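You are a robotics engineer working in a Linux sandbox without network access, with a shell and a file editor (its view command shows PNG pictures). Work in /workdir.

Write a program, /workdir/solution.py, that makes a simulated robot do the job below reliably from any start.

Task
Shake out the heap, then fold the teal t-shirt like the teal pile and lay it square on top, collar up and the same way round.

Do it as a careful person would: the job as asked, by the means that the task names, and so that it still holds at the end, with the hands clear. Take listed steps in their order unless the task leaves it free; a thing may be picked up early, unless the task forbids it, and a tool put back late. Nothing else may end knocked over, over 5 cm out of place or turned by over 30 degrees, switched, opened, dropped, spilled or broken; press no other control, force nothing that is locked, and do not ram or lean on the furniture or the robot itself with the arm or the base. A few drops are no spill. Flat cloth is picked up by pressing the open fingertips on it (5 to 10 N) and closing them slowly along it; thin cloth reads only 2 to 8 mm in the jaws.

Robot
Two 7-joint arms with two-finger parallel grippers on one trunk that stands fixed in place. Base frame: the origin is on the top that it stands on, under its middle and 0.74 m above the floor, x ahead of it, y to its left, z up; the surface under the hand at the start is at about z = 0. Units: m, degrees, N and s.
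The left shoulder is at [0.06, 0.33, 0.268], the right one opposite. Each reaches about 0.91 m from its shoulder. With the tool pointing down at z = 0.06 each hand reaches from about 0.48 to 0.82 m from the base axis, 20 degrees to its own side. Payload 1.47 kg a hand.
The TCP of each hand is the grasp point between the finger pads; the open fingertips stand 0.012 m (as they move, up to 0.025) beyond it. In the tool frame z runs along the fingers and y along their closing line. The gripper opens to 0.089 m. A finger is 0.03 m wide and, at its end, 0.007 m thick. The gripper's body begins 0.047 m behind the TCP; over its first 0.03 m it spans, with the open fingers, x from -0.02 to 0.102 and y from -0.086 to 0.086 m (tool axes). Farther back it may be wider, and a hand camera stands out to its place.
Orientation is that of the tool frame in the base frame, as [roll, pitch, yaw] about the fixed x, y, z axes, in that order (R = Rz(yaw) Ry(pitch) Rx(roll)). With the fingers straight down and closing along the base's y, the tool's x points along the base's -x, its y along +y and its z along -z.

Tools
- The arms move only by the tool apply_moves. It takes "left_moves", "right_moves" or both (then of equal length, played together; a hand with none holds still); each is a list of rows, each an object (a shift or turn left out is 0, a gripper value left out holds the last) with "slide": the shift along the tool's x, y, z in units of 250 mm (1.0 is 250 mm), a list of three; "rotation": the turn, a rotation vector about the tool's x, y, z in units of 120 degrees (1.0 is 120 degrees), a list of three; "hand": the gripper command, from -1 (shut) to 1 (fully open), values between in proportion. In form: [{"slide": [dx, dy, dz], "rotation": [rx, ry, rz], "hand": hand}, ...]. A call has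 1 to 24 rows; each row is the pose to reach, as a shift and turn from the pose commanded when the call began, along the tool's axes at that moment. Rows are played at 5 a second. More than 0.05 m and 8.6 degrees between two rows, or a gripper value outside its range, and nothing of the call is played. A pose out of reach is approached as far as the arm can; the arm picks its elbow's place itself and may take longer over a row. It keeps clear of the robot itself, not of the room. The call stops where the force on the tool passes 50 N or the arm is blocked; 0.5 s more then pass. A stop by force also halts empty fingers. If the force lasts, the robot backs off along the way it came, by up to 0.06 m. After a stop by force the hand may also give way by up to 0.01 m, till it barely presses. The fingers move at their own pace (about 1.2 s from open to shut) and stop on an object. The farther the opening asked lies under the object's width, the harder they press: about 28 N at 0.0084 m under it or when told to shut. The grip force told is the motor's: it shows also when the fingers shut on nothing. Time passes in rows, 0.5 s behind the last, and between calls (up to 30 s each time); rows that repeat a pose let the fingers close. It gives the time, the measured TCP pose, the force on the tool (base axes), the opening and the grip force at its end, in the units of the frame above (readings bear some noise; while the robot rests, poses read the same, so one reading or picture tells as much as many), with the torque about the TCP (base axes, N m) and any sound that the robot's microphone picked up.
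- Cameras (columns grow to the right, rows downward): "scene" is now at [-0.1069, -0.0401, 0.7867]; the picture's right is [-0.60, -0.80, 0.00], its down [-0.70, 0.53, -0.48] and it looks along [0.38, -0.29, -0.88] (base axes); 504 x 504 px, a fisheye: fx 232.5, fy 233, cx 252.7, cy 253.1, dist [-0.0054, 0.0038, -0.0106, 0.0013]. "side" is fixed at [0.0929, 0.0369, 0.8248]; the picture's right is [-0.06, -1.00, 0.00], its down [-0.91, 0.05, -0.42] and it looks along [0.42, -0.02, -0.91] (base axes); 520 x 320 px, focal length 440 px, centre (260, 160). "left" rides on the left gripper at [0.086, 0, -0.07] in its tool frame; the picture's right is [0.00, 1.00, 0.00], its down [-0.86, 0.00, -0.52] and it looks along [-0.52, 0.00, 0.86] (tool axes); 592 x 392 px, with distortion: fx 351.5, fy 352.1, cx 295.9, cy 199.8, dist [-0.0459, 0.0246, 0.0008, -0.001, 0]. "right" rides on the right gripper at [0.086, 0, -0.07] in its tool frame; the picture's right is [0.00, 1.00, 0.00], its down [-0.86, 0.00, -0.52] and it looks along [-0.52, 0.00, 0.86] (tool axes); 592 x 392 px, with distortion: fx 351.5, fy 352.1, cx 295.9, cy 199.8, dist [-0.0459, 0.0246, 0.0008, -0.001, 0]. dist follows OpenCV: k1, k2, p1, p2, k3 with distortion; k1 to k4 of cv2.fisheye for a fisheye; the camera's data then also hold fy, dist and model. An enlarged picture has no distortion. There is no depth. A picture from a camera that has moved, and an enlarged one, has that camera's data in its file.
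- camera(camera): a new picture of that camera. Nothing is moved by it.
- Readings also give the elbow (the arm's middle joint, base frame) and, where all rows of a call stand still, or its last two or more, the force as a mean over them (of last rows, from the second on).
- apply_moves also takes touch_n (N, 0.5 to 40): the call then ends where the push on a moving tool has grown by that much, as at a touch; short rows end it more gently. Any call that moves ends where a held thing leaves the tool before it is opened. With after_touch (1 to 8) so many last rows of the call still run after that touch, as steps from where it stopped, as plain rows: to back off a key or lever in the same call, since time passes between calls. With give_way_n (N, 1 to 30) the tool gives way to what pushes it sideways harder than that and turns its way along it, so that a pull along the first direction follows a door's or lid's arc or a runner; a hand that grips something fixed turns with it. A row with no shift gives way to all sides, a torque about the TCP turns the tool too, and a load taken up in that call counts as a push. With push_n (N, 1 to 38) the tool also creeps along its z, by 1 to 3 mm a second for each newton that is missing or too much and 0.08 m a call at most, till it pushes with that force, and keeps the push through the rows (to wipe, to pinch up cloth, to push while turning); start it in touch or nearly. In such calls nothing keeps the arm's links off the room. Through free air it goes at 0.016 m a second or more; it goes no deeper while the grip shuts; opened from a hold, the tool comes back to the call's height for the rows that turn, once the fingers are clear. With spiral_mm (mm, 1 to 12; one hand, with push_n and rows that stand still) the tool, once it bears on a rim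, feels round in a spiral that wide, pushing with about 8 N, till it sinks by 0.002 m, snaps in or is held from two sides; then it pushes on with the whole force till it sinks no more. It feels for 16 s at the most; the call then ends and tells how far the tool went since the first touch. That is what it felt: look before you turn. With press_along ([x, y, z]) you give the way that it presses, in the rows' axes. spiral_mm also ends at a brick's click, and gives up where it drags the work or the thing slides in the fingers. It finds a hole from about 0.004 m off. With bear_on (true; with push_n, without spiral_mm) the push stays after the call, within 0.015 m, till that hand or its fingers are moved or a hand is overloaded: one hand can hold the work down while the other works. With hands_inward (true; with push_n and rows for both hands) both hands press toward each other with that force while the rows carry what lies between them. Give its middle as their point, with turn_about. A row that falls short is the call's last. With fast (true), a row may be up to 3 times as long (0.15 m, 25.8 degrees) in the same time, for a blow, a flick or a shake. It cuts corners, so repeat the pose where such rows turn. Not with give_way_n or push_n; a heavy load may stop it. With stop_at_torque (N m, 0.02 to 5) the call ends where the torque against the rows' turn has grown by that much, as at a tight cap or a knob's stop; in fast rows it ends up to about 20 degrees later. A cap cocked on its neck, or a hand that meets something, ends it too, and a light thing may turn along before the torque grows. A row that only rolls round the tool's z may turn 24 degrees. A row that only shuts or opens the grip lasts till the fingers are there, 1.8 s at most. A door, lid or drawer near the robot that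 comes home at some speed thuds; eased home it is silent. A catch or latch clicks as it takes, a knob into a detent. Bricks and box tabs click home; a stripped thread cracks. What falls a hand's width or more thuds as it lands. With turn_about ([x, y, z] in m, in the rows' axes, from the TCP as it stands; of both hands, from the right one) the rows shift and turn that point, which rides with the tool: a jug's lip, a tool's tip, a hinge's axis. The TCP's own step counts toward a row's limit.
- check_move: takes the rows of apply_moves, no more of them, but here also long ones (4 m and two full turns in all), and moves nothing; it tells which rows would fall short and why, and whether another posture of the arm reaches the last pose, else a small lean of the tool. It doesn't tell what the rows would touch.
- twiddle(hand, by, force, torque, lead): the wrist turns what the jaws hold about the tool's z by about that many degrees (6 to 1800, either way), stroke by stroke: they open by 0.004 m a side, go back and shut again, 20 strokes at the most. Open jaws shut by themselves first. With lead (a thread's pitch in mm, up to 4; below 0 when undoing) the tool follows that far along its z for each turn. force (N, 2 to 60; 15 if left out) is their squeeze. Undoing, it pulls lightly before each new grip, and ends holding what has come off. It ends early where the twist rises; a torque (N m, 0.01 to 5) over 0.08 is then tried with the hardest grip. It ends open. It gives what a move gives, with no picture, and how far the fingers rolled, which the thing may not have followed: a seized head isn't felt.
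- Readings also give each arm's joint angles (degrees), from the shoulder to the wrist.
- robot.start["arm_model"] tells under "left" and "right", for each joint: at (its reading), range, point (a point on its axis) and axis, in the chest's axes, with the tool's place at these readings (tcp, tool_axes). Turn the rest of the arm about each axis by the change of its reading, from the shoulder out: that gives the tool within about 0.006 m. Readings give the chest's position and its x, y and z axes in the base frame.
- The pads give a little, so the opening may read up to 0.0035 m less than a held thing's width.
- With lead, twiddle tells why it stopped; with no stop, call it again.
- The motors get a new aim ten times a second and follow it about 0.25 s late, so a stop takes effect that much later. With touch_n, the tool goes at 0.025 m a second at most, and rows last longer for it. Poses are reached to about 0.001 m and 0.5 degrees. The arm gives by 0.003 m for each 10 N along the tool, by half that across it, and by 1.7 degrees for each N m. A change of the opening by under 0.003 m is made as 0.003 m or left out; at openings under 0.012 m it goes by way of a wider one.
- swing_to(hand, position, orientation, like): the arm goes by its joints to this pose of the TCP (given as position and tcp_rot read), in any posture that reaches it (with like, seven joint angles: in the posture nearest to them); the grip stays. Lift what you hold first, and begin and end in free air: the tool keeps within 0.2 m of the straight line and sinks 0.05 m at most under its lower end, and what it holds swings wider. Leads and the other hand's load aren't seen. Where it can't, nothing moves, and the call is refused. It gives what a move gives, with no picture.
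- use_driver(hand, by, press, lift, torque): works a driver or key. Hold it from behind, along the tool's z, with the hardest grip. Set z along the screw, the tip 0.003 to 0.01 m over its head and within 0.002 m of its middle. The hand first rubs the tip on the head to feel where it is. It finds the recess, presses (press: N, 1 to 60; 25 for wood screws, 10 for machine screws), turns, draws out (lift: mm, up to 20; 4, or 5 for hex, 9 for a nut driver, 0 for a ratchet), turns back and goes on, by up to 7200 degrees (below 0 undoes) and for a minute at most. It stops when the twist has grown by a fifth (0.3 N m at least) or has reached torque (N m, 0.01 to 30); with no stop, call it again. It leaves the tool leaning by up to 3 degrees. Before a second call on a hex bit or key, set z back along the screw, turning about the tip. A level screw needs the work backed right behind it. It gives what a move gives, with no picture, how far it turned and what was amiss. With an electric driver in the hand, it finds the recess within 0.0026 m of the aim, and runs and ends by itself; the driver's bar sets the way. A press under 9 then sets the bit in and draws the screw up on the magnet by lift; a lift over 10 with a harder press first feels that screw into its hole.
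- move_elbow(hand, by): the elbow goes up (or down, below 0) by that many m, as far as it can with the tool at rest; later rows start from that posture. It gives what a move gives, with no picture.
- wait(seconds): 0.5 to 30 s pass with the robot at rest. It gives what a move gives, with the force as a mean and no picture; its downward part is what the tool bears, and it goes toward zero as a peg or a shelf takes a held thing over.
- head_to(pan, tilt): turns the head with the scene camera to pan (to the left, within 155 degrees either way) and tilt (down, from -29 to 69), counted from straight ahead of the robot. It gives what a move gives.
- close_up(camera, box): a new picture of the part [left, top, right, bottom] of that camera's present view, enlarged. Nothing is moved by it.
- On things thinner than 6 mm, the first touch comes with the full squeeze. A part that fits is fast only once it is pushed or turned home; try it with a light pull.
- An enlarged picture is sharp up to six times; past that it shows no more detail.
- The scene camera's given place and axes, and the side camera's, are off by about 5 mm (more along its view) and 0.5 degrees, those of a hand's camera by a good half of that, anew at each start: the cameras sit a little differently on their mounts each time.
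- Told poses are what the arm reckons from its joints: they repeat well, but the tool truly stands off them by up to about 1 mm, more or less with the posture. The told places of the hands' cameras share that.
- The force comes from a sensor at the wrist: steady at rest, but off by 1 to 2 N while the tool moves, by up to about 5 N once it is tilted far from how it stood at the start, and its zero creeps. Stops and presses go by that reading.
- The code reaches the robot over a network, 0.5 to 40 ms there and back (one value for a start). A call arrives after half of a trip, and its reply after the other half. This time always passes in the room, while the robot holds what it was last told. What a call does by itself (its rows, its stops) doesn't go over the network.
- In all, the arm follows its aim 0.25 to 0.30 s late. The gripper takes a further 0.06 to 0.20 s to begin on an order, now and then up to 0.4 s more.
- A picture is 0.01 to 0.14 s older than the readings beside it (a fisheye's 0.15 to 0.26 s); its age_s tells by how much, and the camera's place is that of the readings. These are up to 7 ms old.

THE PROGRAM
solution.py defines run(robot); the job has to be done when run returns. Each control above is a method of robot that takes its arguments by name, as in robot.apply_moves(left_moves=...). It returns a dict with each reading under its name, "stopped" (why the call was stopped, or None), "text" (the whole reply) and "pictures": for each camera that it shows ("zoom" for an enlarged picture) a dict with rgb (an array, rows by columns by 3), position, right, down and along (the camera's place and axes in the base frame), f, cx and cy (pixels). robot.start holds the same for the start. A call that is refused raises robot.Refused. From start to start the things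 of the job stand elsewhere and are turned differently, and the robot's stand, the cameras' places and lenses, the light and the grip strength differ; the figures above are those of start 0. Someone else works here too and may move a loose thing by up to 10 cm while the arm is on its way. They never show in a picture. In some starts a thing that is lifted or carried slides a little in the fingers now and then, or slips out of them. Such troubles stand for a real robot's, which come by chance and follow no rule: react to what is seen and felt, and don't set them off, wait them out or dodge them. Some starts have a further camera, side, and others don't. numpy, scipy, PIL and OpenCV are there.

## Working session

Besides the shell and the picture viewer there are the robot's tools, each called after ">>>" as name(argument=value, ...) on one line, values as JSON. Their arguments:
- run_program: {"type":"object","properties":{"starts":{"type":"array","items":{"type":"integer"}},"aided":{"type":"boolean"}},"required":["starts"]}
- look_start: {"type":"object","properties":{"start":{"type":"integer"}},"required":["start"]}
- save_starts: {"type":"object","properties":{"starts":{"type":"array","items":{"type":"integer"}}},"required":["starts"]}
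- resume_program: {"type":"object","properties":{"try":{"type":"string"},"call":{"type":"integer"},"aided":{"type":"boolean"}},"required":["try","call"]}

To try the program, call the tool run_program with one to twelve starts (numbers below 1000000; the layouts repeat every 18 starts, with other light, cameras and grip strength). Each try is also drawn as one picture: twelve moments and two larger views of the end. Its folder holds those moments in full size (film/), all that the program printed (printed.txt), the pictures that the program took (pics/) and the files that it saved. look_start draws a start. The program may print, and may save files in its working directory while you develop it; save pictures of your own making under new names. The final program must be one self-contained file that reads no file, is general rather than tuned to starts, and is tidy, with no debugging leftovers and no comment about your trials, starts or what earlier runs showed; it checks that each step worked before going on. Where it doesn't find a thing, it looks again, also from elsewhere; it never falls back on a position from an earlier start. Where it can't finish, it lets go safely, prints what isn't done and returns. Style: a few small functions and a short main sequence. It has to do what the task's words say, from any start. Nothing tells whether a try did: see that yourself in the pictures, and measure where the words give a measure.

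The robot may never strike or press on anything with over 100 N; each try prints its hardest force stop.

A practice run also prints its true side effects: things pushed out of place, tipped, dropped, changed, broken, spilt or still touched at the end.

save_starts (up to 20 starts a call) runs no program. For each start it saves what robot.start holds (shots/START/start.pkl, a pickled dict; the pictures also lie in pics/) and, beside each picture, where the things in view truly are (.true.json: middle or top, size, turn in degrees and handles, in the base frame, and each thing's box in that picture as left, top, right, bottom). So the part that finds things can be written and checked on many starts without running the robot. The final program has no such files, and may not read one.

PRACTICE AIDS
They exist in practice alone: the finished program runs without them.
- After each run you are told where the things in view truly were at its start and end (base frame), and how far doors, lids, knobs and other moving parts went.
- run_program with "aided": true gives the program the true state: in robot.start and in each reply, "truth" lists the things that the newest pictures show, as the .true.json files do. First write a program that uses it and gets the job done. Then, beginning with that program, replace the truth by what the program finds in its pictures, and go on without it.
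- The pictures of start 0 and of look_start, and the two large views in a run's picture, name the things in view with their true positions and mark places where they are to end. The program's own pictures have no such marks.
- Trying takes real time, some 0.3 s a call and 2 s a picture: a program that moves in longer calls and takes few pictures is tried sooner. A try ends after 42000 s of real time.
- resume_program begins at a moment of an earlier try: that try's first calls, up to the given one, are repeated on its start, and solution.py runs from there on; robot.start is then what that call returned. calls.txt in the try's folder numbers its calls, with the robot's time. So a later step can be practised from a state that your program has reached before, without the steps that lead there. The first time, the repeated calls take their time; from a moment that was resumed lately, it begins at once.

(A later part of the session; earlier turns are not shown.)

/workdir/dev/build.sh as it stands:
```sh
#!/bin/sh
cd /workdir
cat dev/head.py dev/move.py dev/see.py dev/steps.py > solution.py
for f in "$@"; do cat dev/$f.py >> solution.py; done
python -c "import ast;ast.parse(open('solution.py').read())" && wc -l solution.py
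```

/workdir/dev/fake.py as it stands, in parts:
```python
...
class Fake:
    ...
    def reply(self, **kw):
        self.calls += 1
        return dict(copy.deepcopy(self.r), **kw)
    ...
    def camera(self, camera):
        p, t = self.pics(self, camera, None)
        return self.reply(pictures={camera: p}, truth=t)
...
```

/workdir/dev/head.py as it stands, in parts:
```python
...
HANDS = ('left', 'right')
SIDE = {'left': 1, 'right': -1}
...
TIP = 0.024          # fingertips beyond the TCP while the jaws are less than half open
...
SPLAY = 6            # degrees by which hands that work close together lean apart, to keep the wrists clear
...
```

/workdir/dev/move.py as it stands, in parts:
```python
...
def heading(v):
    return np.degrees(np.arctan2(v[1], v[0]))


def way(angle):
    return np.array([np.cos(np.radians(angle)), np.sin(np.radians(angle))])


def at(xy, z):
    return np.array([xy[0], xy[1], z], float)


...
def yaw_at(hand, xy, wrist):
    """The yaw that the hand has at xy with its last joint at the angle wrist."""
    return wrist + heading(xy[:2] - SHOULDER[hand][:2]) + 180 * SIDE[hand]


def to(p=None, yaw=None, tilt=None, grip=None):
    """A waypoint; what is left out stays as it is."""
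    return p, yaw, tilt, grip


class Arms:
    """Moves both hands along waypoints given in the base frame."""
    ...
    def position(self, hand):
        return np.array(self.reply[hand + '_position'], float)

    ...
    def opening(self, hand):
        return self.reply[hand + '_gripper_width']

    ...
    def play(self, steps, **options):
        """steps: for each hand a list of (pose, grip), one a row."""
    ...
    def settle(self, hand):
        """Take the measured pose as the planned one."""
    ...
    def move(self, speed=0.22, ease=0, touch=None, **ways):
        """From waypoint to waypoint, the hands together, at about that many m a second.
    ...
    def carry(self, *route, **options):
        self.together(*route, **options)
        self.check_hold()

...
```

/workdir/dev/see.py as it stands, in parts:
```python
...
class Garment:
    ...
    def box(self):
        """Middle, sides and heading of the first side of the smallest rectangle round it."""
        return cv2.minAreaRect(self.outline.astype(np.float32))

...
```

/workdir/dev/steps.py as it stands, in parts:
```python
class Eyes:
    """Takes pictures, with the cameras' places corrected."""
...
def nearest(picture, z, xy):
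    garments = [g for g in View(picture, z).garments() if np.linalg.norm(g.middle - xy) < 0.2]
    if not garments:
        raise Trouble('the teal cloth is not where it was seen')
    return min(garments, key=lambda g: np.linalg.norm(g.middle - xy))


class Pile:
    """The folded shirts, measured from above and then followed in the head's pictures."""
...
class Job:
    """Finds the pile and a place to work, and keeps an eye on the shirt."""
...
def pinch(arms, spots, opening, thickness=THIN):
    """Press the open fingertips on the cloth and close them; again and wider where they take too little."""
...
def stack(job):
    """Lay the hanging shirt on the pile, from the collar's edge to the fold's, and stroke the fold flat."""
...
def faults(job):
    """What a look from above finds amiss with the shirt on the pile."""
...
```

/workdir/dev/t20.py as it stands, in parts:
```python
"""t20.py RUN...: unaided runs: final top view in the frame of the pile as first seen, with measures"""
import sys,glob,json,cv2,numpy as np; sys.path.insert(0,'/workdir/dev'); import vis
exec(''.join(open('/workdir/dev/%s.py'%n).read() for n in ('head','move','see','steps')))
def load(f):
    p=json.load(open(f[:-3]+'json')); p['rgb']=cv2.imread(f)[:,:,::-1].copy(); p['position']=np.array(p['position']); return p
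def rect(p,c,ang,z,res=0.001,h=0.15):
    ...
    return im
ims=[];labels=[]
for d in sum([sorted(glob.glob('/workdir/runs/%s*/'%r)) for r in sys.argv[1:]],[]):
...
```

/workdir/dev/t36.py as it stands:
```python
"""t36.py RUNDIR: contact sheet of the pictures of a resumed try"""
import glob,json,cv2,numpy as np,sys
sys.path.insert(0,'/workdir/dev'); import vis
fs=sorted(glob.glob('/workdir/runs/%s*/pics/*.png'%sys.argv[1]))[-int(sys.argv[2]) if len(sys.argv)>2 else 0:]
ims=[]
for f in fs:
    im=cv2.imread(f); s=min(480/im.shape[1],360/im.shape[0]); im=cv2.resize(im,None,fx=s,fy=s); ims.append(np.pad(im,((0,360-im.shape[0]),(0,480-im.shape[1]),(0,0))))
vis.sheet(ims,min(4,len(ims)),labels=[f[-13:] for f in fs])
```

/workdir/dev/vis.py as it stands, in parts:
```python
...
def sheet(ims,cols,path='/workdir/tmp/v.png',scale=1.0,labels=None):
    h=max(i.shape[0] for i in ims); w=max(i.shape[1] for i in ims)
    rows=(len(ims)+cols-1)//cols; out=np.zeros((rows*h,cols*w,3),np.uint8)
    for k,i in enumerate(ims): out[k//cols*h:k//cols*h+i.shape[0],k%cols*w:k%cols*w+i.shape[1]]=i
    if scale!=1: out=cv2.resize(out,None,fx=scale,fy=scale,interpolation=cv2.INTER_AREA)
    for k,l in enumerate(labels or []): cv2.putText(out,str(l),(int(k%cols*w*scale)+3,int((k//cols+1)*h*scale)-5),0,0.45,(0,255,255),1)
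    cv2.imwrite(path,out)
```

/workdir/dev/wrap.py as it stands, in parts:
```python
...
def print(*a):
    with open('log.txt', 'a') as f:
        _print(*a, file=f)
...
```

View /workdir/tmp/v.png

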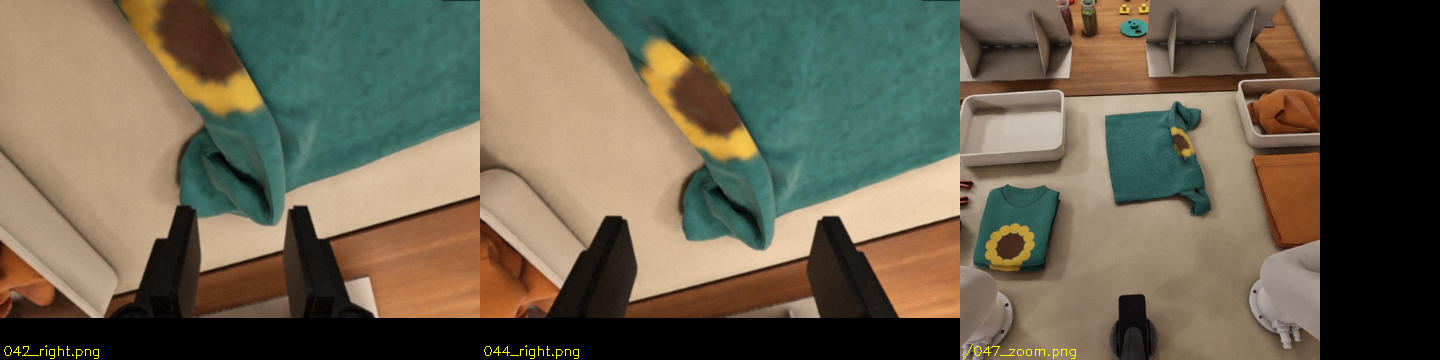

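```bash
cd /workdir
python - <<'E'
import glob,re,ast,numpy as np
for d in sorted(glob.glob('runs/0[123]*_*/log.txt')):
    if not ('017'<=d[5:8]<='031') or d[5:8] in('025','026'): continue
    t=open(d).read()
    k=[m.start() for m in re.finditer('== (stack|lift)',t)]
    if not k: continue
    pre=t[:k[0]]
    tr=re.findall(r"truth (\{.*\})",pre)
    if not tr: continue
    T=ast.literal_eval(tr[-1]); L=re.findall(r'LOOK.*',pre)[-1]
    head=float(re.search(r'head ([-\d.]+)',L).group(1)); a=np.radians(head); al=np.array([np.cos(a),np.sin(a)]); ac=np.array([-al[1],al[0]])
    n=np.array(T['neck'][:2]); w=[re.findall(r'w=([\d.]+)',l) for l in t[k[0]:].splitlines()[:22] if 'push_n' in l]
    tk=[re.findall(r'w=([\d.]+)',l) for l in pre[pre.index('== tuck'):].splitlines() if 'push_n' in l]
    print(d[5:-8].ljust(12),' '.join('(%4.0f,%4.0f,%2.0f)'%(1000*(np.array(c[:2])-n)@al,1000*(np.array(c[:2])-n)@ac,1000*c[2]) for c in T['own_corners']),'top %.3f'%T['top_z'],'lift R',min(x[1] for x in w),'tucks',tk)
E
```

```text
017_start18  (-419,  56, 2) (-423, -31, 2) ( -79, -34, 8) ( -80,  19, 1) top 0.031 lift R 0.0071 tucks [['0.0044', '0.0032'], ['0.0032', '0.0036']]
017_start19  (-417,  65, 2) (-422, -40, 2) ( -96, -35, 6) ( -97,  26, 1) top 0.032 lift R 0.0057 tucks [['0.0036', '0.0044'], ['0.0048', '0.0053']]
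017_start24  (-396,  33, 2) (-410, -18, 2) ( -82, -31, 4) ( -91,  12, 1) top 0.037 lift R 0.0047 tucks [['0.0040', '0.0025'], ['0.0043', '0.0022']]
017_start27  (-422,  21, 2) (-418, -40, 2) ( -80, -41, 8) ( -77, -12, 1) top 0.033 lift R 0.0068 tucks [['0.0044', '0.0032'], ['0.0044', '0.0036']]
017_start30  (-428,  59, 2) (-424, -47, 2) ( -79, -44, 2) ( -98, -15, 1) top 0.031 lift R 0.0068 tucks [['0.0036', '0.0036'], ['0.0048', '0.0036']]
017_start31  (-421,  26, 2) (-407, -64, 2) ( -79, -32, 1) (-116,  34, 7) top 0.033 lift R 0.0067 tucks [['0.0048', '0.0037'], ['0.0041', '0.0041']]
018_start20  (-426,  53, 2) (-418, -23, 2) ( -86, -22, 4) (-102,   7, 5) top 0.025 lift R 0.0062 tucks [['0.0039', '0.0039'], ['0.0035', '0.0039'], ['0.0035', '0.0059']]
018_start21  (-420,  46, 2) (-427, -44, 2) ( -92, -25, 6) ( -99,   6, 1) top 0.026 lift R 0.0061 tucks [['0.0041', '0.0037'], ['0.0041', '0.0031']]
018_start22  (-421,  51, 2) (-426, -41, 2) ( -83, -24, 6) (-109,   9, 4) top 0.030 lift R 0.0065 tucks [['0.0040', '0.0040'], ['0.0045', '0.0047']]
018_start23  (-425,  25, 2) (-419, -39, 1) ( -85, -18,12) (-103,   6, 4) top 0.031 lift R 0.0069 tucks [['0.0037', '0.0037'], ['0.0039', '0.0037']]
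018_start32  (-425,  41, 2) (-410, -59, 1) ( -89, -21,12) ( -97,  15, 1) top 0.029 lift R 0.0064 tucks [['0.0035', '0.0045'], ['0.0045', '0.0048']]
018_start35  (-428,  46, 2) (-425, -39, 2) ( -85, -46, 6) ( -98, -21, 1) top 0.024 lift R 0.0065 tucks [['0.0049', '0.0049'], ['0.0053', '0.0042']]
019_start26  (-426,  51, 3) (-417, -24, 2) ( -90, -18,14) ( -91,  -2, 1) top 0.030 lift R 0.0065 tucks [['0.0043', '0.0036'], ['0.0032', '0.0036']]
019_start29  (-423,  35, 2) (-425, -23, 2) ( -90, -24, 5) ( -96,  40, 1) top 0.030 lift R 0.0083 tucks [['0.0036', '0.0044'], ['0.0047', '0.0047']]
019_start39  (-421,  41, 2) (-411, -47, 1) ( -88, -26, 8) ( -85,  27, 1) top 0.030 lift R 0.0065 tucks [['0.0037', '0.0041'], ['0.0031', '0.0041']]
019_start40  (-427,  32, 2) (-390, -24,12) ( -75, -40, 8) (-105,   3, 1) top 0.035 lift R 0.0041 tucks [['0.0043', '0.0043'], ['0.0035', '0.0023']]
019_start50  (-426,  20, 2) (-406, -50, 2) (-100, -36,11) (-109,   4, 3) top 0.033 lift R 0.0066 tucks [['0.0035', '0.0035'], ['0.0046', '0.0038']]
019_start53  (-423,  41, 2) (-414, -30, 9) ( -75, -36, 4) ( -86,  -5, 1) top 0.028 lift R 0.0067 tucks [['0.0038', '0.0045'], ['0.0035', '0.0026']]
020_start33  (-421,  35, 2) (-413, -24, 2) ( -91, -22,13) (-103,  27, 1) top 0.030 lift R 0.0081 tucks [['0.0037', '0.0037'], ['0.0044', '0.0030']]
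020_start34  (-417,  85, 2) (-413, -12, 2) ( -91, -29, 9) ( -95,  16, 1) top 0.027 lift R 0.0068 tucks [['0.0044', '0.0039'], ['0.0052', '0.0031']]
020_start36  (-422,  38, 2) (-421, -27, 2) ( -89, -22, 8) ( -89,  10, 1) top 0.031 lift R 0.0067 tucks [['0.0037', '0.0037'], ['0.0048', '0.0041']]
020_start37  (-420,  46, 2) (-424, -26, 2) ( -73, -44, 1) (-106,  -4, 1) top 0.028 lift R 0.0073 tucks [['0.0045', '0.0039'], ['0.0048', '0.0045']]
020_start38  (-422,  12, 2) (-420, -32, 2) ( -74, -42, 3) (-103,   5, 1) top 0.028 lift R 0.0073 tucks [['0.0040', '0.0048'], ['0.0035', '0.0040']]
020_start49  (-420,  35, 2) (-412, -40, 1) ( -90, -30, 6) ( -86,  22, 1) top 0.029 lift R 0.0076 tucks [['0.0050', '0.0040'], ['0.0047', '0.0036']]
028_start0   (-422,  51, 2) (-419, -12, 2) ( -91, -16,15) ( -87, -16, 1) top 0.027 lift R 0.0064 tucks [['0.0052', '0.0044'], ['0.0052', '0.0029']]
028_start1   (-423,  51, 2) (-416,  -9, 2) ( -72, -62, 2) (-113,   7, 1) top 0.027 lift R 0.0069 tucks [['0.0040', '0.0050'], ['0.0040', '0.0036']]
028_start13  (-417,  59, 2) (-420,   1, 1) ( -76, -23, 3) ( -95,  14, 5) top 0.029 lift R 0.0065 tucks [['0.0049', '0.0057'], ['0.0043', '0.0035']]
028_start3   (-425,  42, 2) (-417,  -2, 1) ( -81, -32,12) ( -82,   3, 1) top 0.030 lift R 0.0067 tucks [['0.0056', '0.0039'], ['0.0036', '0.0053']]
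028_start5   (-422,  54, 2) (-412,  11, 1) ( -80, -28,10) ( -96,  28, 1) top 0.033 lift R 0.0063 tucks [['0.0035', '0.0035'], ['0.0035', '0.0024']]
028_start8   (-417,  37, 2) (-408, -57, 2) ( -76, -56, 1) ( -80,  10, 1) top 0.029 lift R 0.0076 tucks [['0.0044', '0.0036'], ['0.0044', '0.0048']]
031_start0   (-422,  30, 2) (-419,  -0, 2) ( -84, -30,11) ( -86,   6, 1) top 0.030 lift R 0.0064 tucks [['0.0036', '0.0040'], ['0.0032', '0.0044']]
031_start1   (-421,  34, 2) (-415,  -4, 7) ( -87, -23,12) (-109,  -5, 2) top 0.029 lift R 0.0069 tucks [['0.0036', '0.0026'], ['0.0033', '0.0033']]
031_start15  (-420,  17, 2) (-420,  -4, 2) ( -85, -28, 7) ( -87,  30, 1) top 0.031 lift R 0.0065 tucks [['0.0040', '0.0040'], ['0.0040', '0.0047']]
031_start3   (-424,  38, 2) (-411,   4, 9) ( -69, -35, 1) (-115,  25, 6) top 0.035 lift R 0.0045 tucks [['0.0036', '0.0039'], ['0.0053', '0.0031']]
031_start6   (-428,  34, 2) (-410, -14, 2) ( -67, -24,13) ( -97,  11, 5) top 0.028 lift R 0.0068 tucks [['0.0040', '0.0040'], ['0.0040', '0.0036']]
031_start8   (-425,  33, 2) (-421,  -9, 4) ( -90, -34,10) ( -91,   4, 2) top 0.032 lift R 0.0063 tucks [['0.0036', '0.0027'], ['0.0053', '0.0053']]
```

```bash
cd /workdir && tail -22 runs/033_start500016/calls.txt; tail -22 runs/033_start500028/calls.txt | head -8; cat > dev/res1.py <<'E'


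def run(robot):
    arms = Arms(robot)
    for h in HANDS:
        y = yaw_at(h, arms.pose[h], SIDE[h] * arms.reply[h + '_joint angles'][6])
        arms.pose[h][3] = y + (arms.pose[h][3] - y + 180) % 360 - 180
        arms.settle(h)
    def say(tag):
        print(tag, round(arms.reply['time'], 1), [(np.round(arms.position(h), 4).tolist(), arms.opening(h), np.round(arms.reply[h + '_force']).tolist()) for h in HANDS])
    say('start')
    across = heading(arms.pose['left'] - arms.pose['right'])
    middle = (arms.pose['left'][:2] + arms.pose['right'][:2]) / 2
    spots = {h: middle + SIDE[h] * 0.054 * way(across) for h in HANDS}
    robot.camera(camera='right')
    arms.play({h: [(arms.pose[h], w) for w in (0.015, 0.03, 0.04, 0.05, 0.05)] for h in HANDS}, push_n=6)
    say('undone')
    for h in HANDS:
        arms.pose[h][2] = arms.position(h)[2]
    robot.camera(camera='right')
    arms.move(**{h: [to(at(spots[h], 0.05)), to(at(spots[h], 0.17))] for h in HANDS})
    robot.camera(camera='right'); robot.camera(camera='left')
    pinch(arms, spots, 0.056)
    say('again')
    job = Job.__new__(Job); job.arms = arms
    job.eyes = e = Eyes.__new__(Eyes); e.arms, e.robot, e.pan, e.head_error, e.error = arms, robot, -3, np.zeros(3), {h: np.zeros(3) for h in HANDS}
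    job.pile = pile = Pile.__new__(Pile)
    pile.middle, pile.heading = (np.array([0.312, 0.172]), 1.0) if middle[1] < -0.125 else (np.array([0.294, 0.237]), 15.0)
    pile.length, pile.width, pile.height, pile.follow = 0.214, 0.177, 0.038, lambda head: False
    pile.motif = pile.middle - 0.064 * way(pile.heading)
    arms.carry(0.06, [(middle, TIP + z, across, (0, 0)) for z in (0.05, pile.height + pile.length + 0.055)], splay=SPLAY, speed=0.15, ease=0.8)
    say('lifted')
    stack(job)
    print(faults(job))
E
dev/build.sh res1
```

```text
78 135.6 s camera
79 135.6 s camera
80 136.8 s apply_moves
81 137.7 s apply_moves
82 138.8 s apply_moves
83 142.4 s apply_moves
84 143.8 s apply_moves
85 147.6 s apply_moves
86 151.0 s apply_moves
87 153.9 s apply_moves
88 153.9 s close_up
89 157.2 s apply_moves
90 158.6 s apply_moves
91 160.3 s apply_moves
92 161.6 s apply_moves
93 164.1 s apply_moves
94 165.0 s apply_moves
95 166.9 s apply_moves
96 169.4 s swing_to
97 170.6 s apply_moves
98 170.6 s camera
99 172.0 s apply_moves
80 138.9 s camera
81 139.0 s camera
82 140.1 s apply_moves
83 141.1 s apply_moves
84 142.9 s apply_moves
85 146.2 s apply_moves
86 147.8 s apply_moves
87 151.9 s apply_moves
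823 solution.py
```

>>> resume_program(try="033_start500016", call=83)

```text
start 500016: the program crashed; ended at 161 s after 11 calls; force stops 0; side effects: line tee is still touched; picture: runs/036_start500016/film.png
truly, at the start (base frame, m): teal t-shirt middle [0.459, -0.073, 0.032], its own corners (two of the hem, then the upper outer ends) [[0.455, 0.006, 0.001], [0.464, -0.066, 0.001], [0.361, -0.123, 0.001], [0.536, -0.018, 0.001]], the middle of its top edge [0.437, -0.157, 0.005], 20% lying open; folded teal t-shirt middle [0.31, 0.172, 0.031], turned -89.0 degrees; folded teal t-shirt middle [0.309, 0.175, 0.01], turned -92.0 degrees; laundry tray middle [0.608, 0.236, 0.03], turned -94.0 degrees; storm peg middle [0.36, 0.37, 0.008], turned -82.0 degrees; storm peg middle [0.42, 0.37, 0.008], turned -100.0 degrees; peg tin middle [0.25, 0.37, 0.02], turned -90.0 degrees
truly, at the end (base frame, m): teal t-shirt middle [0.459, 0.179, 0.2], its own corners (two of the hem, then the upper outer ends) [[0.452, 0.225, 0.107], [0.437, 0.137, 0.105], [0.46, 0.147, 0.137], [0.438, 0.167, 0.146]], the middle of its top edge [0.492, 0.17, 0.081], 12% lying open; folded teal t-shirt middle [0.31, 0.172, 0.031], turned -89.0 degrees; storm peg middle [0.42, 0.37, 0.008], turned -100.0 degrees; laundry tray middle [0.608, 0.236, 0.03], turned -94.0 degrees; folded teal t-shirt middle [0.309, 0.175, 0.01], turned -92.0 degrees; storm peg middle [0.36, 0.37, 0.008], turned -82.0 degrees; peg tin middle [0.25, 0.37, 0.02], turned -90.0 degrees
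start 142.4 [([0.3817, -0.1104, 0.0296], 0.0063, [1.0, 1.0, 8.0]), ([0.4339, -0.2001, 0.0279], 0.0052, [-0.0, 0.0, 8.0])]
undone 145.0 [([0.3809, -0.1097, 0.0275], 0.0503, [-0.0, 1.0, 5.0]), ([0.4319, -0.2005, 0.0261], 0.0503, [-1.0, -0.0, 5.0])]
again 155.2 [([0.3822, -0.1103, 0.03], 0.0081, [0.0, 1.0, 7.0]), ([0.4366, -0.2004, 0.0282], 0.0067, [0.0, 0.0, 8.0])]
lifted 158.5 [([0.3786, -0.1036, 0.3254], 0.007, [1.0, -1.0, -0.0]), ([0.4374, -0.2064, 0.3264], 0.0063, [-2.0, 2.0, -1.0])]
Traceback (most recent call last):
  File "solution.py", line 822, in run
    stack(job)
    ~~~~~^^^^^
  File "solution.py", line 707, in stack
    if not pile.follow(job.eyes.head()):
                       ~~~~~~~~~~~~~^^
  File "solution.py", line 426, in head
    lens = self.robot.start['pictures']['scene']
           ~~~~~~~~~~~~~~~~~~~~~~~~~~~~^^^^^^^^^
KeyError: 'scene'
```

```bash
cd /workdir && sed -i 's/^    job.pile = pile = Pile.__new__(Pile)/    e.head = lambda: None\n    job.pile = pile = Pile.__new__(Pile)/' dev/res1.py && dev/build.sh res1 && cp runs/033_start500016/pics/$(ls runs/033_start500016/pics | grep right.png | tail -1) runs/036_start500016/pics/000_right_before.png && python dev/t36.py 036
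```

```text
824 solution.py
```

View /workdir/tmp/v.png

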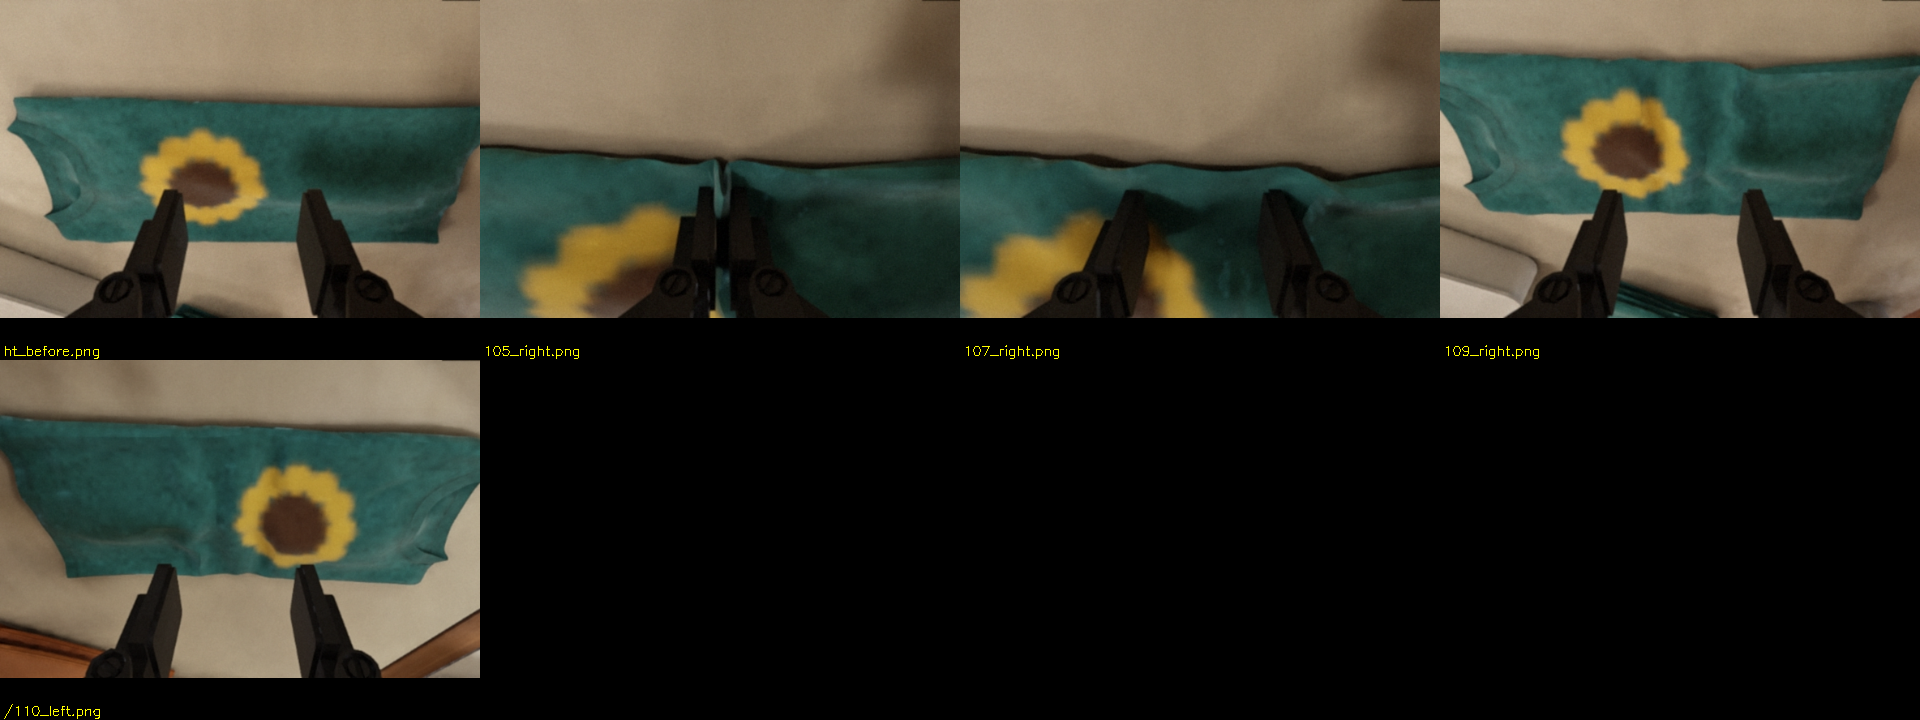

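>>> resume_program(try="033_start500016", call=83)

```text
start 500016: the program ran to its end; ended at 177 s after 22 calls; force stops 0; side effects: none; picture: runs/037_start500016/film.png
truly, at the start (base frame, m): teal t-shirt middle [0.459, -0.073, 0.032], its own corners (two of the hem, then the upper outer ends) [[0.455, 0.006, 0.001], [0.464, -0.066, 0.001], [0.361, -0.123, 0.001], [0.536, -0.018, 0.001]], the middle of its top edge [0.437, -0.157, 0.005], 20% lying open; folded teal t-shirt middle [0.31, 0.172, 0.031], turned -89.0 degrees; folded teal t-shirt middle [0.309, 0.175, 0.01], turned -92.0 degrees; laundry tray middle [0.608, 0.236, 0.03], turned -94.0 degrees; storm peg middle [0.36, 0.37, 0.008], turned -82.0 degrees; storm peg middle [0.42, 0.37, 0.008], turned -100.0 degrees; peg tin middle [0.25, 0.37, 0.02], turned -90.0 degrees
truly, at the end (base frame, m): teal t-shirt middle [0.298, 0.18, 0.056], its own corners (two of the hem, then the upper outer ends) [[0.373, 0.256, 0.046], [0.359, 0.126, 0.056], [0.363, 0.143, 0.048], [0.346, 0.188, 0.045]], the middle of its top edge [0.419, 0.176, 0.043], 30% lying open; folded orange shorts middle [0.329, -0.624, 0.024], turned -89.0 degrees; storm peg middle [0.36, 0.37, 0.008], turned -82.0 degrees; folded orange shorts middle [0.309, -0.627, 0.008], turned -91.0 degrees; peg tin middle [0.25, 0.37, 0.02], turned -90.0 degrees; storm peg middle [0.42, 0.37, 0.008], turned -100.0 degrees; folded teal t-shirt middle [0.31, 0.172, 0.031], turned -89.0 degrees; folded teal t-shirt middle [0.309, 0.175, 0.01], turned -92.0 degrees; orange shorts middle [0.613, -0.6, 0.038], its own corners (two of the hem, then the upper outer ends) [[0.568, -0.589, 0.005], [0.577, -0.719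, 0.005], [0.681, -0.718, 0.01], [0.707, -0.57, 0.006]], the middle of its top edge [0.634, -0.675, 0.005], 18% lying open; laundry tray middle [0.62, -0.62, 0.03], turned -90.0 degrees; laundry tray middle [0.608, 0.236, 0.03], turned -94.0 degrees
start 142.4 [([0.3817, -0.1104, 0.0296], 0.0063, [1.0, 1.0, 8.0]), ([0.4339, -0.2001, 0.0279], 0.0052, [-0.0, 0.0, 8.0])]
undone 145.0 [([0.3809, -0.1097, 0.0275], 0.0503, [-0.0, 1.0, 5.0]), ([0.4319, -0.2005, 0.0261], 0.0503, [-1.0, -0.0, 5.0])]
again 153.5 [([0.3833, -0.1114, 0.0299], 0.0081, [1.0, 0.0, 8.0]), ([0.4368, -0.1998, 0.0281], 0.0056, [-1.0, 1.0, 8.0])]
lifted 156.8 [([0.3758, -0.1031, 0.3264], 0.0078, [2.0, -2.0, -0.0]), ([0.4354, -0.2052, 0.3268], 0.0056, [-2.0, 2.0, -1.0])]
['it sticks out by 2.3 cm']
```

```bash
cd /workdir && dev/build.sh
cat > dev/t37.py <<'E'
"""t37.py x y heading DIR...: last top view of resumed tries in the given pile frame"""
import sys,glob,json,cv2,numpy as np; sys.path.insert(0,'/workdir/dev'); import vis
src=open('/workdir/dev/t20.py').read(); exec(src[:src.index('ims=[];labels=[]')])
m=np.array([float(sys.argv[1]),float(sys.argv[2])]); ang=float(sys.argv[3]); ims=[]
for r in sys.argv[4:]:
    p=load(sorted(glob.glob('/workdir/runs/%s*/pics/*_left.png'%r))[-1])
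    g=nearest(p,0.06,m); u,v=(g.outline-m)@way(ang),(g.outline-m)@way(ang+90); b=g.box()
    print(r,'u %+.0f/%+.0f v %+.0f/%+.0f box %.0fx%.0f'%(1000*u.max(),1000*u.min(),1000*v.max(),1000*v.min(),1000*max(b[1]),1000*min(b[1])))
    ims.append(rect(p,m,ang,0.06,0.0007))
vis.sheet(ims,min(4,len(ims)),labels=sys.argv[4:])
E
python dev/t37.py 0.312 0.172 1 033_start500016 037
```

```text
789 solution.py
033_start500016 u +110/-125 v +109/-103 box 233x212
037 u +113/-125 v +114/-89 box 235x205
```

View /workdir/tmp/v.png

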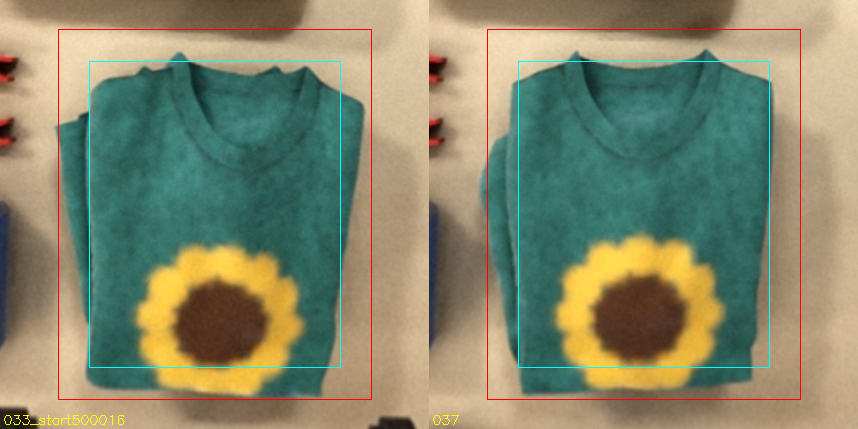

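```bash
cd /workdir && cat dev/pat.py; python dev/t29.py 028; grep -h -A14 '== stack_faults' runs/028_start3/log.txt | cut -c1-200 | head -40
```

```text
def square_up(job, variant):
    arms, pile = job.arms, job.pile
    out = {h: SIDE[h] * way(pile.heading + 90) for h in HANDS}
    lean = 10

    def beside(h, along, face, z):
        """The hand with the face of its fingertips that far from the pile's middle line."""
        p = at(pile.middle + along * way(pile.heading) + (face + 0.007) * out[h], TIP + pile.height + z)
        tilt = -lean * out[h]
        tilt = tilt + needed_lean(h, p, tilt)
        return to(p - at(TIP * np.radians(tilt), 0), yaws[h], tilt, 0)

    yaws = {h: arms.best_yaw(h, pile.heading + 90, [(pile.middle + 0.11 * out[h], 0)]) for h in HANDS}
    print('yaws', yaws, {h: arms.pose[h][3] for h in HANDS})
    wide, half = pile.width / 2 + 0.04, pile.width / 2
    arms.move(FAST, **{h: [to(at(arms.pose[h], max(0.2, arms.pose[h][2]))), beside(h, 0.07, wide + 0.02, 0.13), beside(h, 0.07, wide, 0.06), to()] for h in HANDS})
    for along in (0.07, 0.03):
        if variant == 1:
            path = [(wide, -0.006), (half + 0.007, -0.006)]
        else:
            path = [(wide - 0.015, -0.006), (half + 0.012, -0.006), (half + 0.007, 0.01), (half - 0.004, 0.01)]
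        arms.move(0.08, **{h: [beside(h, along, v, z) for v, z in path] + [to()] for h in HANDS})
        job.eyes.head()
        arms.move(0.08, **{h: [beside(h, along, half + 0.025, path[-1][1])] for h in HANDS})
    arms.move(0.25, **{h: [beside(h, 0.03, wide, 0.13)] for h in HANDS})

def faults(job):
    for variant in (1, 2):
        STATE['robot'].tag = 'before%d' % variant; print('== before', variant)
        print(_faults(job))
        STATE['robot'].close_up(camera='scene', box=pile_box(job.pile))
        STATE['robot'].tag = 'pat%d' % variant; print('== pat', variant)
        try:
            for h in HANDS: job.arms.swing(h, READY[h], 180 * SIDE[h])
            square_up(job, variant)
        except Trouble as t:
            print('Trying pat:', t); let_go(job.arms)
    job.arms.park(['left'])
    job.arms.move(FAST, right=to(at(job.pile.middle - 0.15 * way(job.pile.heading + 90), 0.22), job.arms.best_yaw('right', job.pile.heading, [(job.pile.middle, 0)], -way(job.pile.heading + 90)), (0, 0)))
    side_view(job, 'peek'); STATE['robot'].tag = 'stack_faults'; print('== stack_faults')
    return _faults(job)
028_start0 u +118/-115 v far +105/-114 near +93/-93 box 232x219 turn +1.5 fill 0.83 print +1 -6
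028_start0 u +116/-118 v far +107/-108 near +94/-92 box 231x216 turn +3.7 fill 0.84 print -1 -5
028_start0 u +116/-117 v far +103/-110 near +93/-93 box 231x215 turn +2.5 fill 0.85 print +1 -7
028_start1 u +119/-115 v far +100/-90 near +88/-84 box 231x191 turn +1.9 fill 0.89 print -1 -1
028_start1 u +121/-115 v far +102/-90 near +88/-86 box 233x192 turn +1.9 fill 0.88 print -1 -1
028_start1 u +121/-115 v far +96/-88 near +88/-86 box 233x185 turn +1.9 fill 0.91 print -1 -2
028_start13 u +117/-117 v far +98/-98 near +85/-94 box 230x196 turn +2.5 fill 0.89 print -1 -7
028_start13 u +117/-116 v far +96/-97 near +85/-94 box 230x192 turn +2.5 fill 0.90 print -1 -7
028_start13 u +117/-116 v far +92/-97 near +85/-94 box 230x188 turn +2.5 fill 0.91 print -1 -7
028_start3 u +113/-113 v far +97/-93 near +82/-83 box 223x190 turn +2.4 fill 0.87 print -7 +4
028_start3 u +111/-114 v far +96/-92 near +82/-82 box 222x189 turn +2.0 fill 0.88 print -7 +4
028_start3 u +113/-113 v far +94/-92 near +82/-83 box 224x186 turn +2.0 fill 0.88 print -6 +4
028_start5 u +121/-117 v far +97/-102 near +85/-88 box 233x203 turn +2.6 fill 0.87 print +1 -5
028_start5 u +122/-121 v far +99/-96 near +85/-88 box 244x195 turn -0.2 fill 0.87 print -0 -5
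028_start5 u +122/-121 v far +97/-97 near +83/-89 box 234x201 turn +4.6 fill 0.87 print +1 -6
028_start8 u +115/-116 v far +102/-104 near +90/-89 box 230x206 turn +0.9 fill 0.88 print -4 -5
028_start8 u +116/-117 v far +99/-102 near +89/-90 box 231x201 turn +2.2 fill 0.88 print -3 -5
028_start8 u +115/-117 v far +99/-100 near +89/-90 box 231x199 turn +0.6 fill 0.89 print -4 -5
== stack_faults
 #136 apply fast t=219.7 real=3306 | [0.331, 0.42, 0.301] w=0.0000 F=[0, 1, 0] [11, -42, -21, 138, -14, 83, -16] | [0.331, -0.539, 0.299] w=0.0000 F=[0, -2, 0] [-21, -27, -14, 130, -6, 77, 71] 
 #137 swing t=222.1 real=3312 | [0.36, 0.17, 0.27] w=0.0000 F=[0, 0, 0] [27, -27, 1, 136, 0, 71, 28] | [0.331, -0.539, 0.299] w=0.0000 F=[1, 0, 0] [-21, -27, -14, 130, -6, 76, 71] 
 #138 apply fast t=224.2 real=3317 | [0.344, 0.182, 0.379] w=0.0888 F=[0, 0, 0] [26, -35, 3, 125, -2, 83, 28] | [0.331, -0.54, 0.299] w=0.0000 F=[0, -1, 0] [-21, -27, -14, 130, -6, 76, 71] 
 #140 apply fast t=225.7 real=3321 | [0.33, 0.42, 0.301] w=0.0888 F=[0, 1, 0] [17, -44, -25, 138, -17, 83, 0] | [0.33, -0.54, 0.3] w=0.0000 F=[0, 0, 0] [-21, -28, -14, 130, -6, 77, 72] 
The shirt lies folded on the pile.
END neck [0.093, 0.019, 0.043] corners [[0.097, -0.081, 0.073], [0.086, 0.095, 0.052], [-0.116, 0.082, 0.062], [-0.112, -0.084, 0.059]] own [[0.092, 0.063, 0.047], [0.081, -0.041, 0.049], [0.034, -0.0
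```

View /workdir/tmp/v.png

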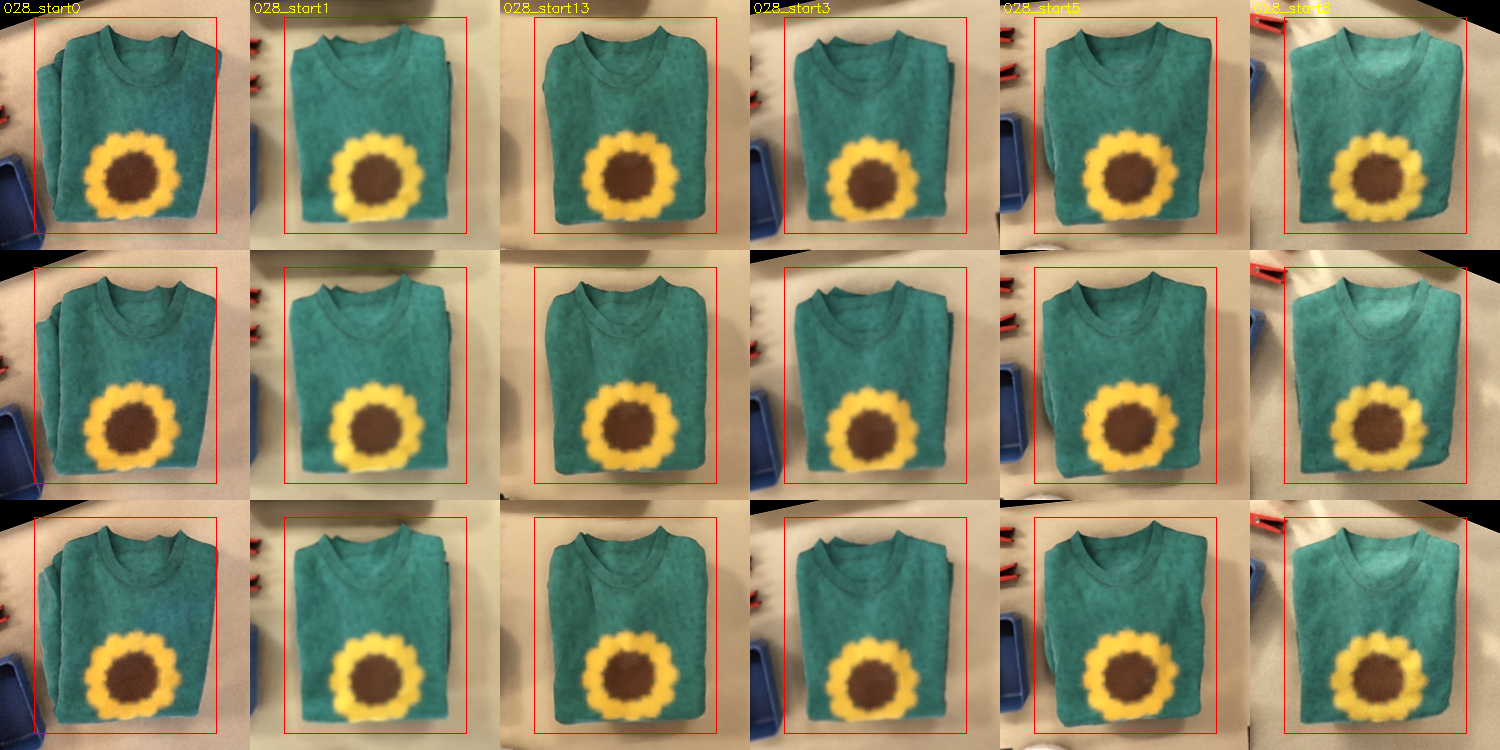

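```bash
cd /workdir; ls; ls dev; cat dev/build.sh; wc -l dev/*.py solution.py; cmp solution.py tmp/solution_033.py && echo same
```

```text
dev
pics
runs
shots
solution.py
start0
tmp
base.py
build.sh
dbg.py
e1.py
e2.py
e3.py
e4.py
e5.py
e6.py
fake.py
head.py
look.py
mkvar.py
motion.py
move.py
pat.py
res1.py
see.py
sheet.py
show.py
smoke.py
steps.py
t1.py
t10.py
t11.py
t12.py
t13.py
t14.py
t15.py
t16.py
t2.py
t20.py
t21.py
t22.py
t23.py
t24.py
t25.py
t26.py
t27.py
t28.py
t29.py
t3.py
t30.py
t31.py
t32.py
t33.py
t34.py
t35.py
t36.py
t37.py
t4.py
t5.py
t6.py
t7.py
t8.py
t9.py
tops.py
var.py
vis.py
wrap.py
#!/bin/sh
cd /workdir
cat dev/head.py dev/move.py dev/see.py dev/steps.py > solution.py
for f in "$@"; do cat dev/$f.py >> solution.py; done
python -c "import ast;ast.parse(open('solution.py').read())" && wc -l solution.py
   137 dev/base.py
    39 dev/dbg.py
    26 dev/e1.py
    18 dev/e2.py
    74 dev/e3.py
    60 dev/e4.py
   196 dev/e5.py
   187 dev/e6.py
    48 dev/fake.py
    25 dev/head.py
    37 dev/look.py
     6 dev/mkvar.py
   161 dev/motion.py
   201 dev/move.py
    42 dev/pat.py
    35 dev/res1.py
   186 dev/see.py
    14 dev/sheet.py
    15 dev/show.py
    20 dev/smoke.py
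   377 dev/steps.py
    13 dev/t1.py
    21 dev/t10.py
    16 dev/t11.py
    27 dev/t12.py
    36 dev/t13.py
    38 dev/t14.py
    16 dev/t15.py
    20 dev/t16.py
    13 dev/t2.py
    29 dev/t20.py
    26 dev/t21.py
    14 dev/t22.py
    13 dev/t23.py
    14 dev/t24.py
    19 dev/t25.py
     4 dev/t26.py
    14 dev/t27.py
    45 dev/t28.py
    29 dev/t29.py
    21 dev/t3.py
    20 dev/t30.py
    34 dev/t31.py
    13 dev/t32.py
    23 dev/t33.py
    15 dev/t34.py
    20 dev/t35.py
     8 dev/t36.py
    10 dev/t37.py
    19 dev/t4.py
    24 dev/t5.py
    12 dev/t6.py
    22 dev/t7.py
     5 dev/t8.py
    23 dev/t9.py
    18 dev/tops.py
     1 dev/var.py
    35 dev/vis.py
   138 dev/wrap.py
   789 solution.py
  3561 total
same
```

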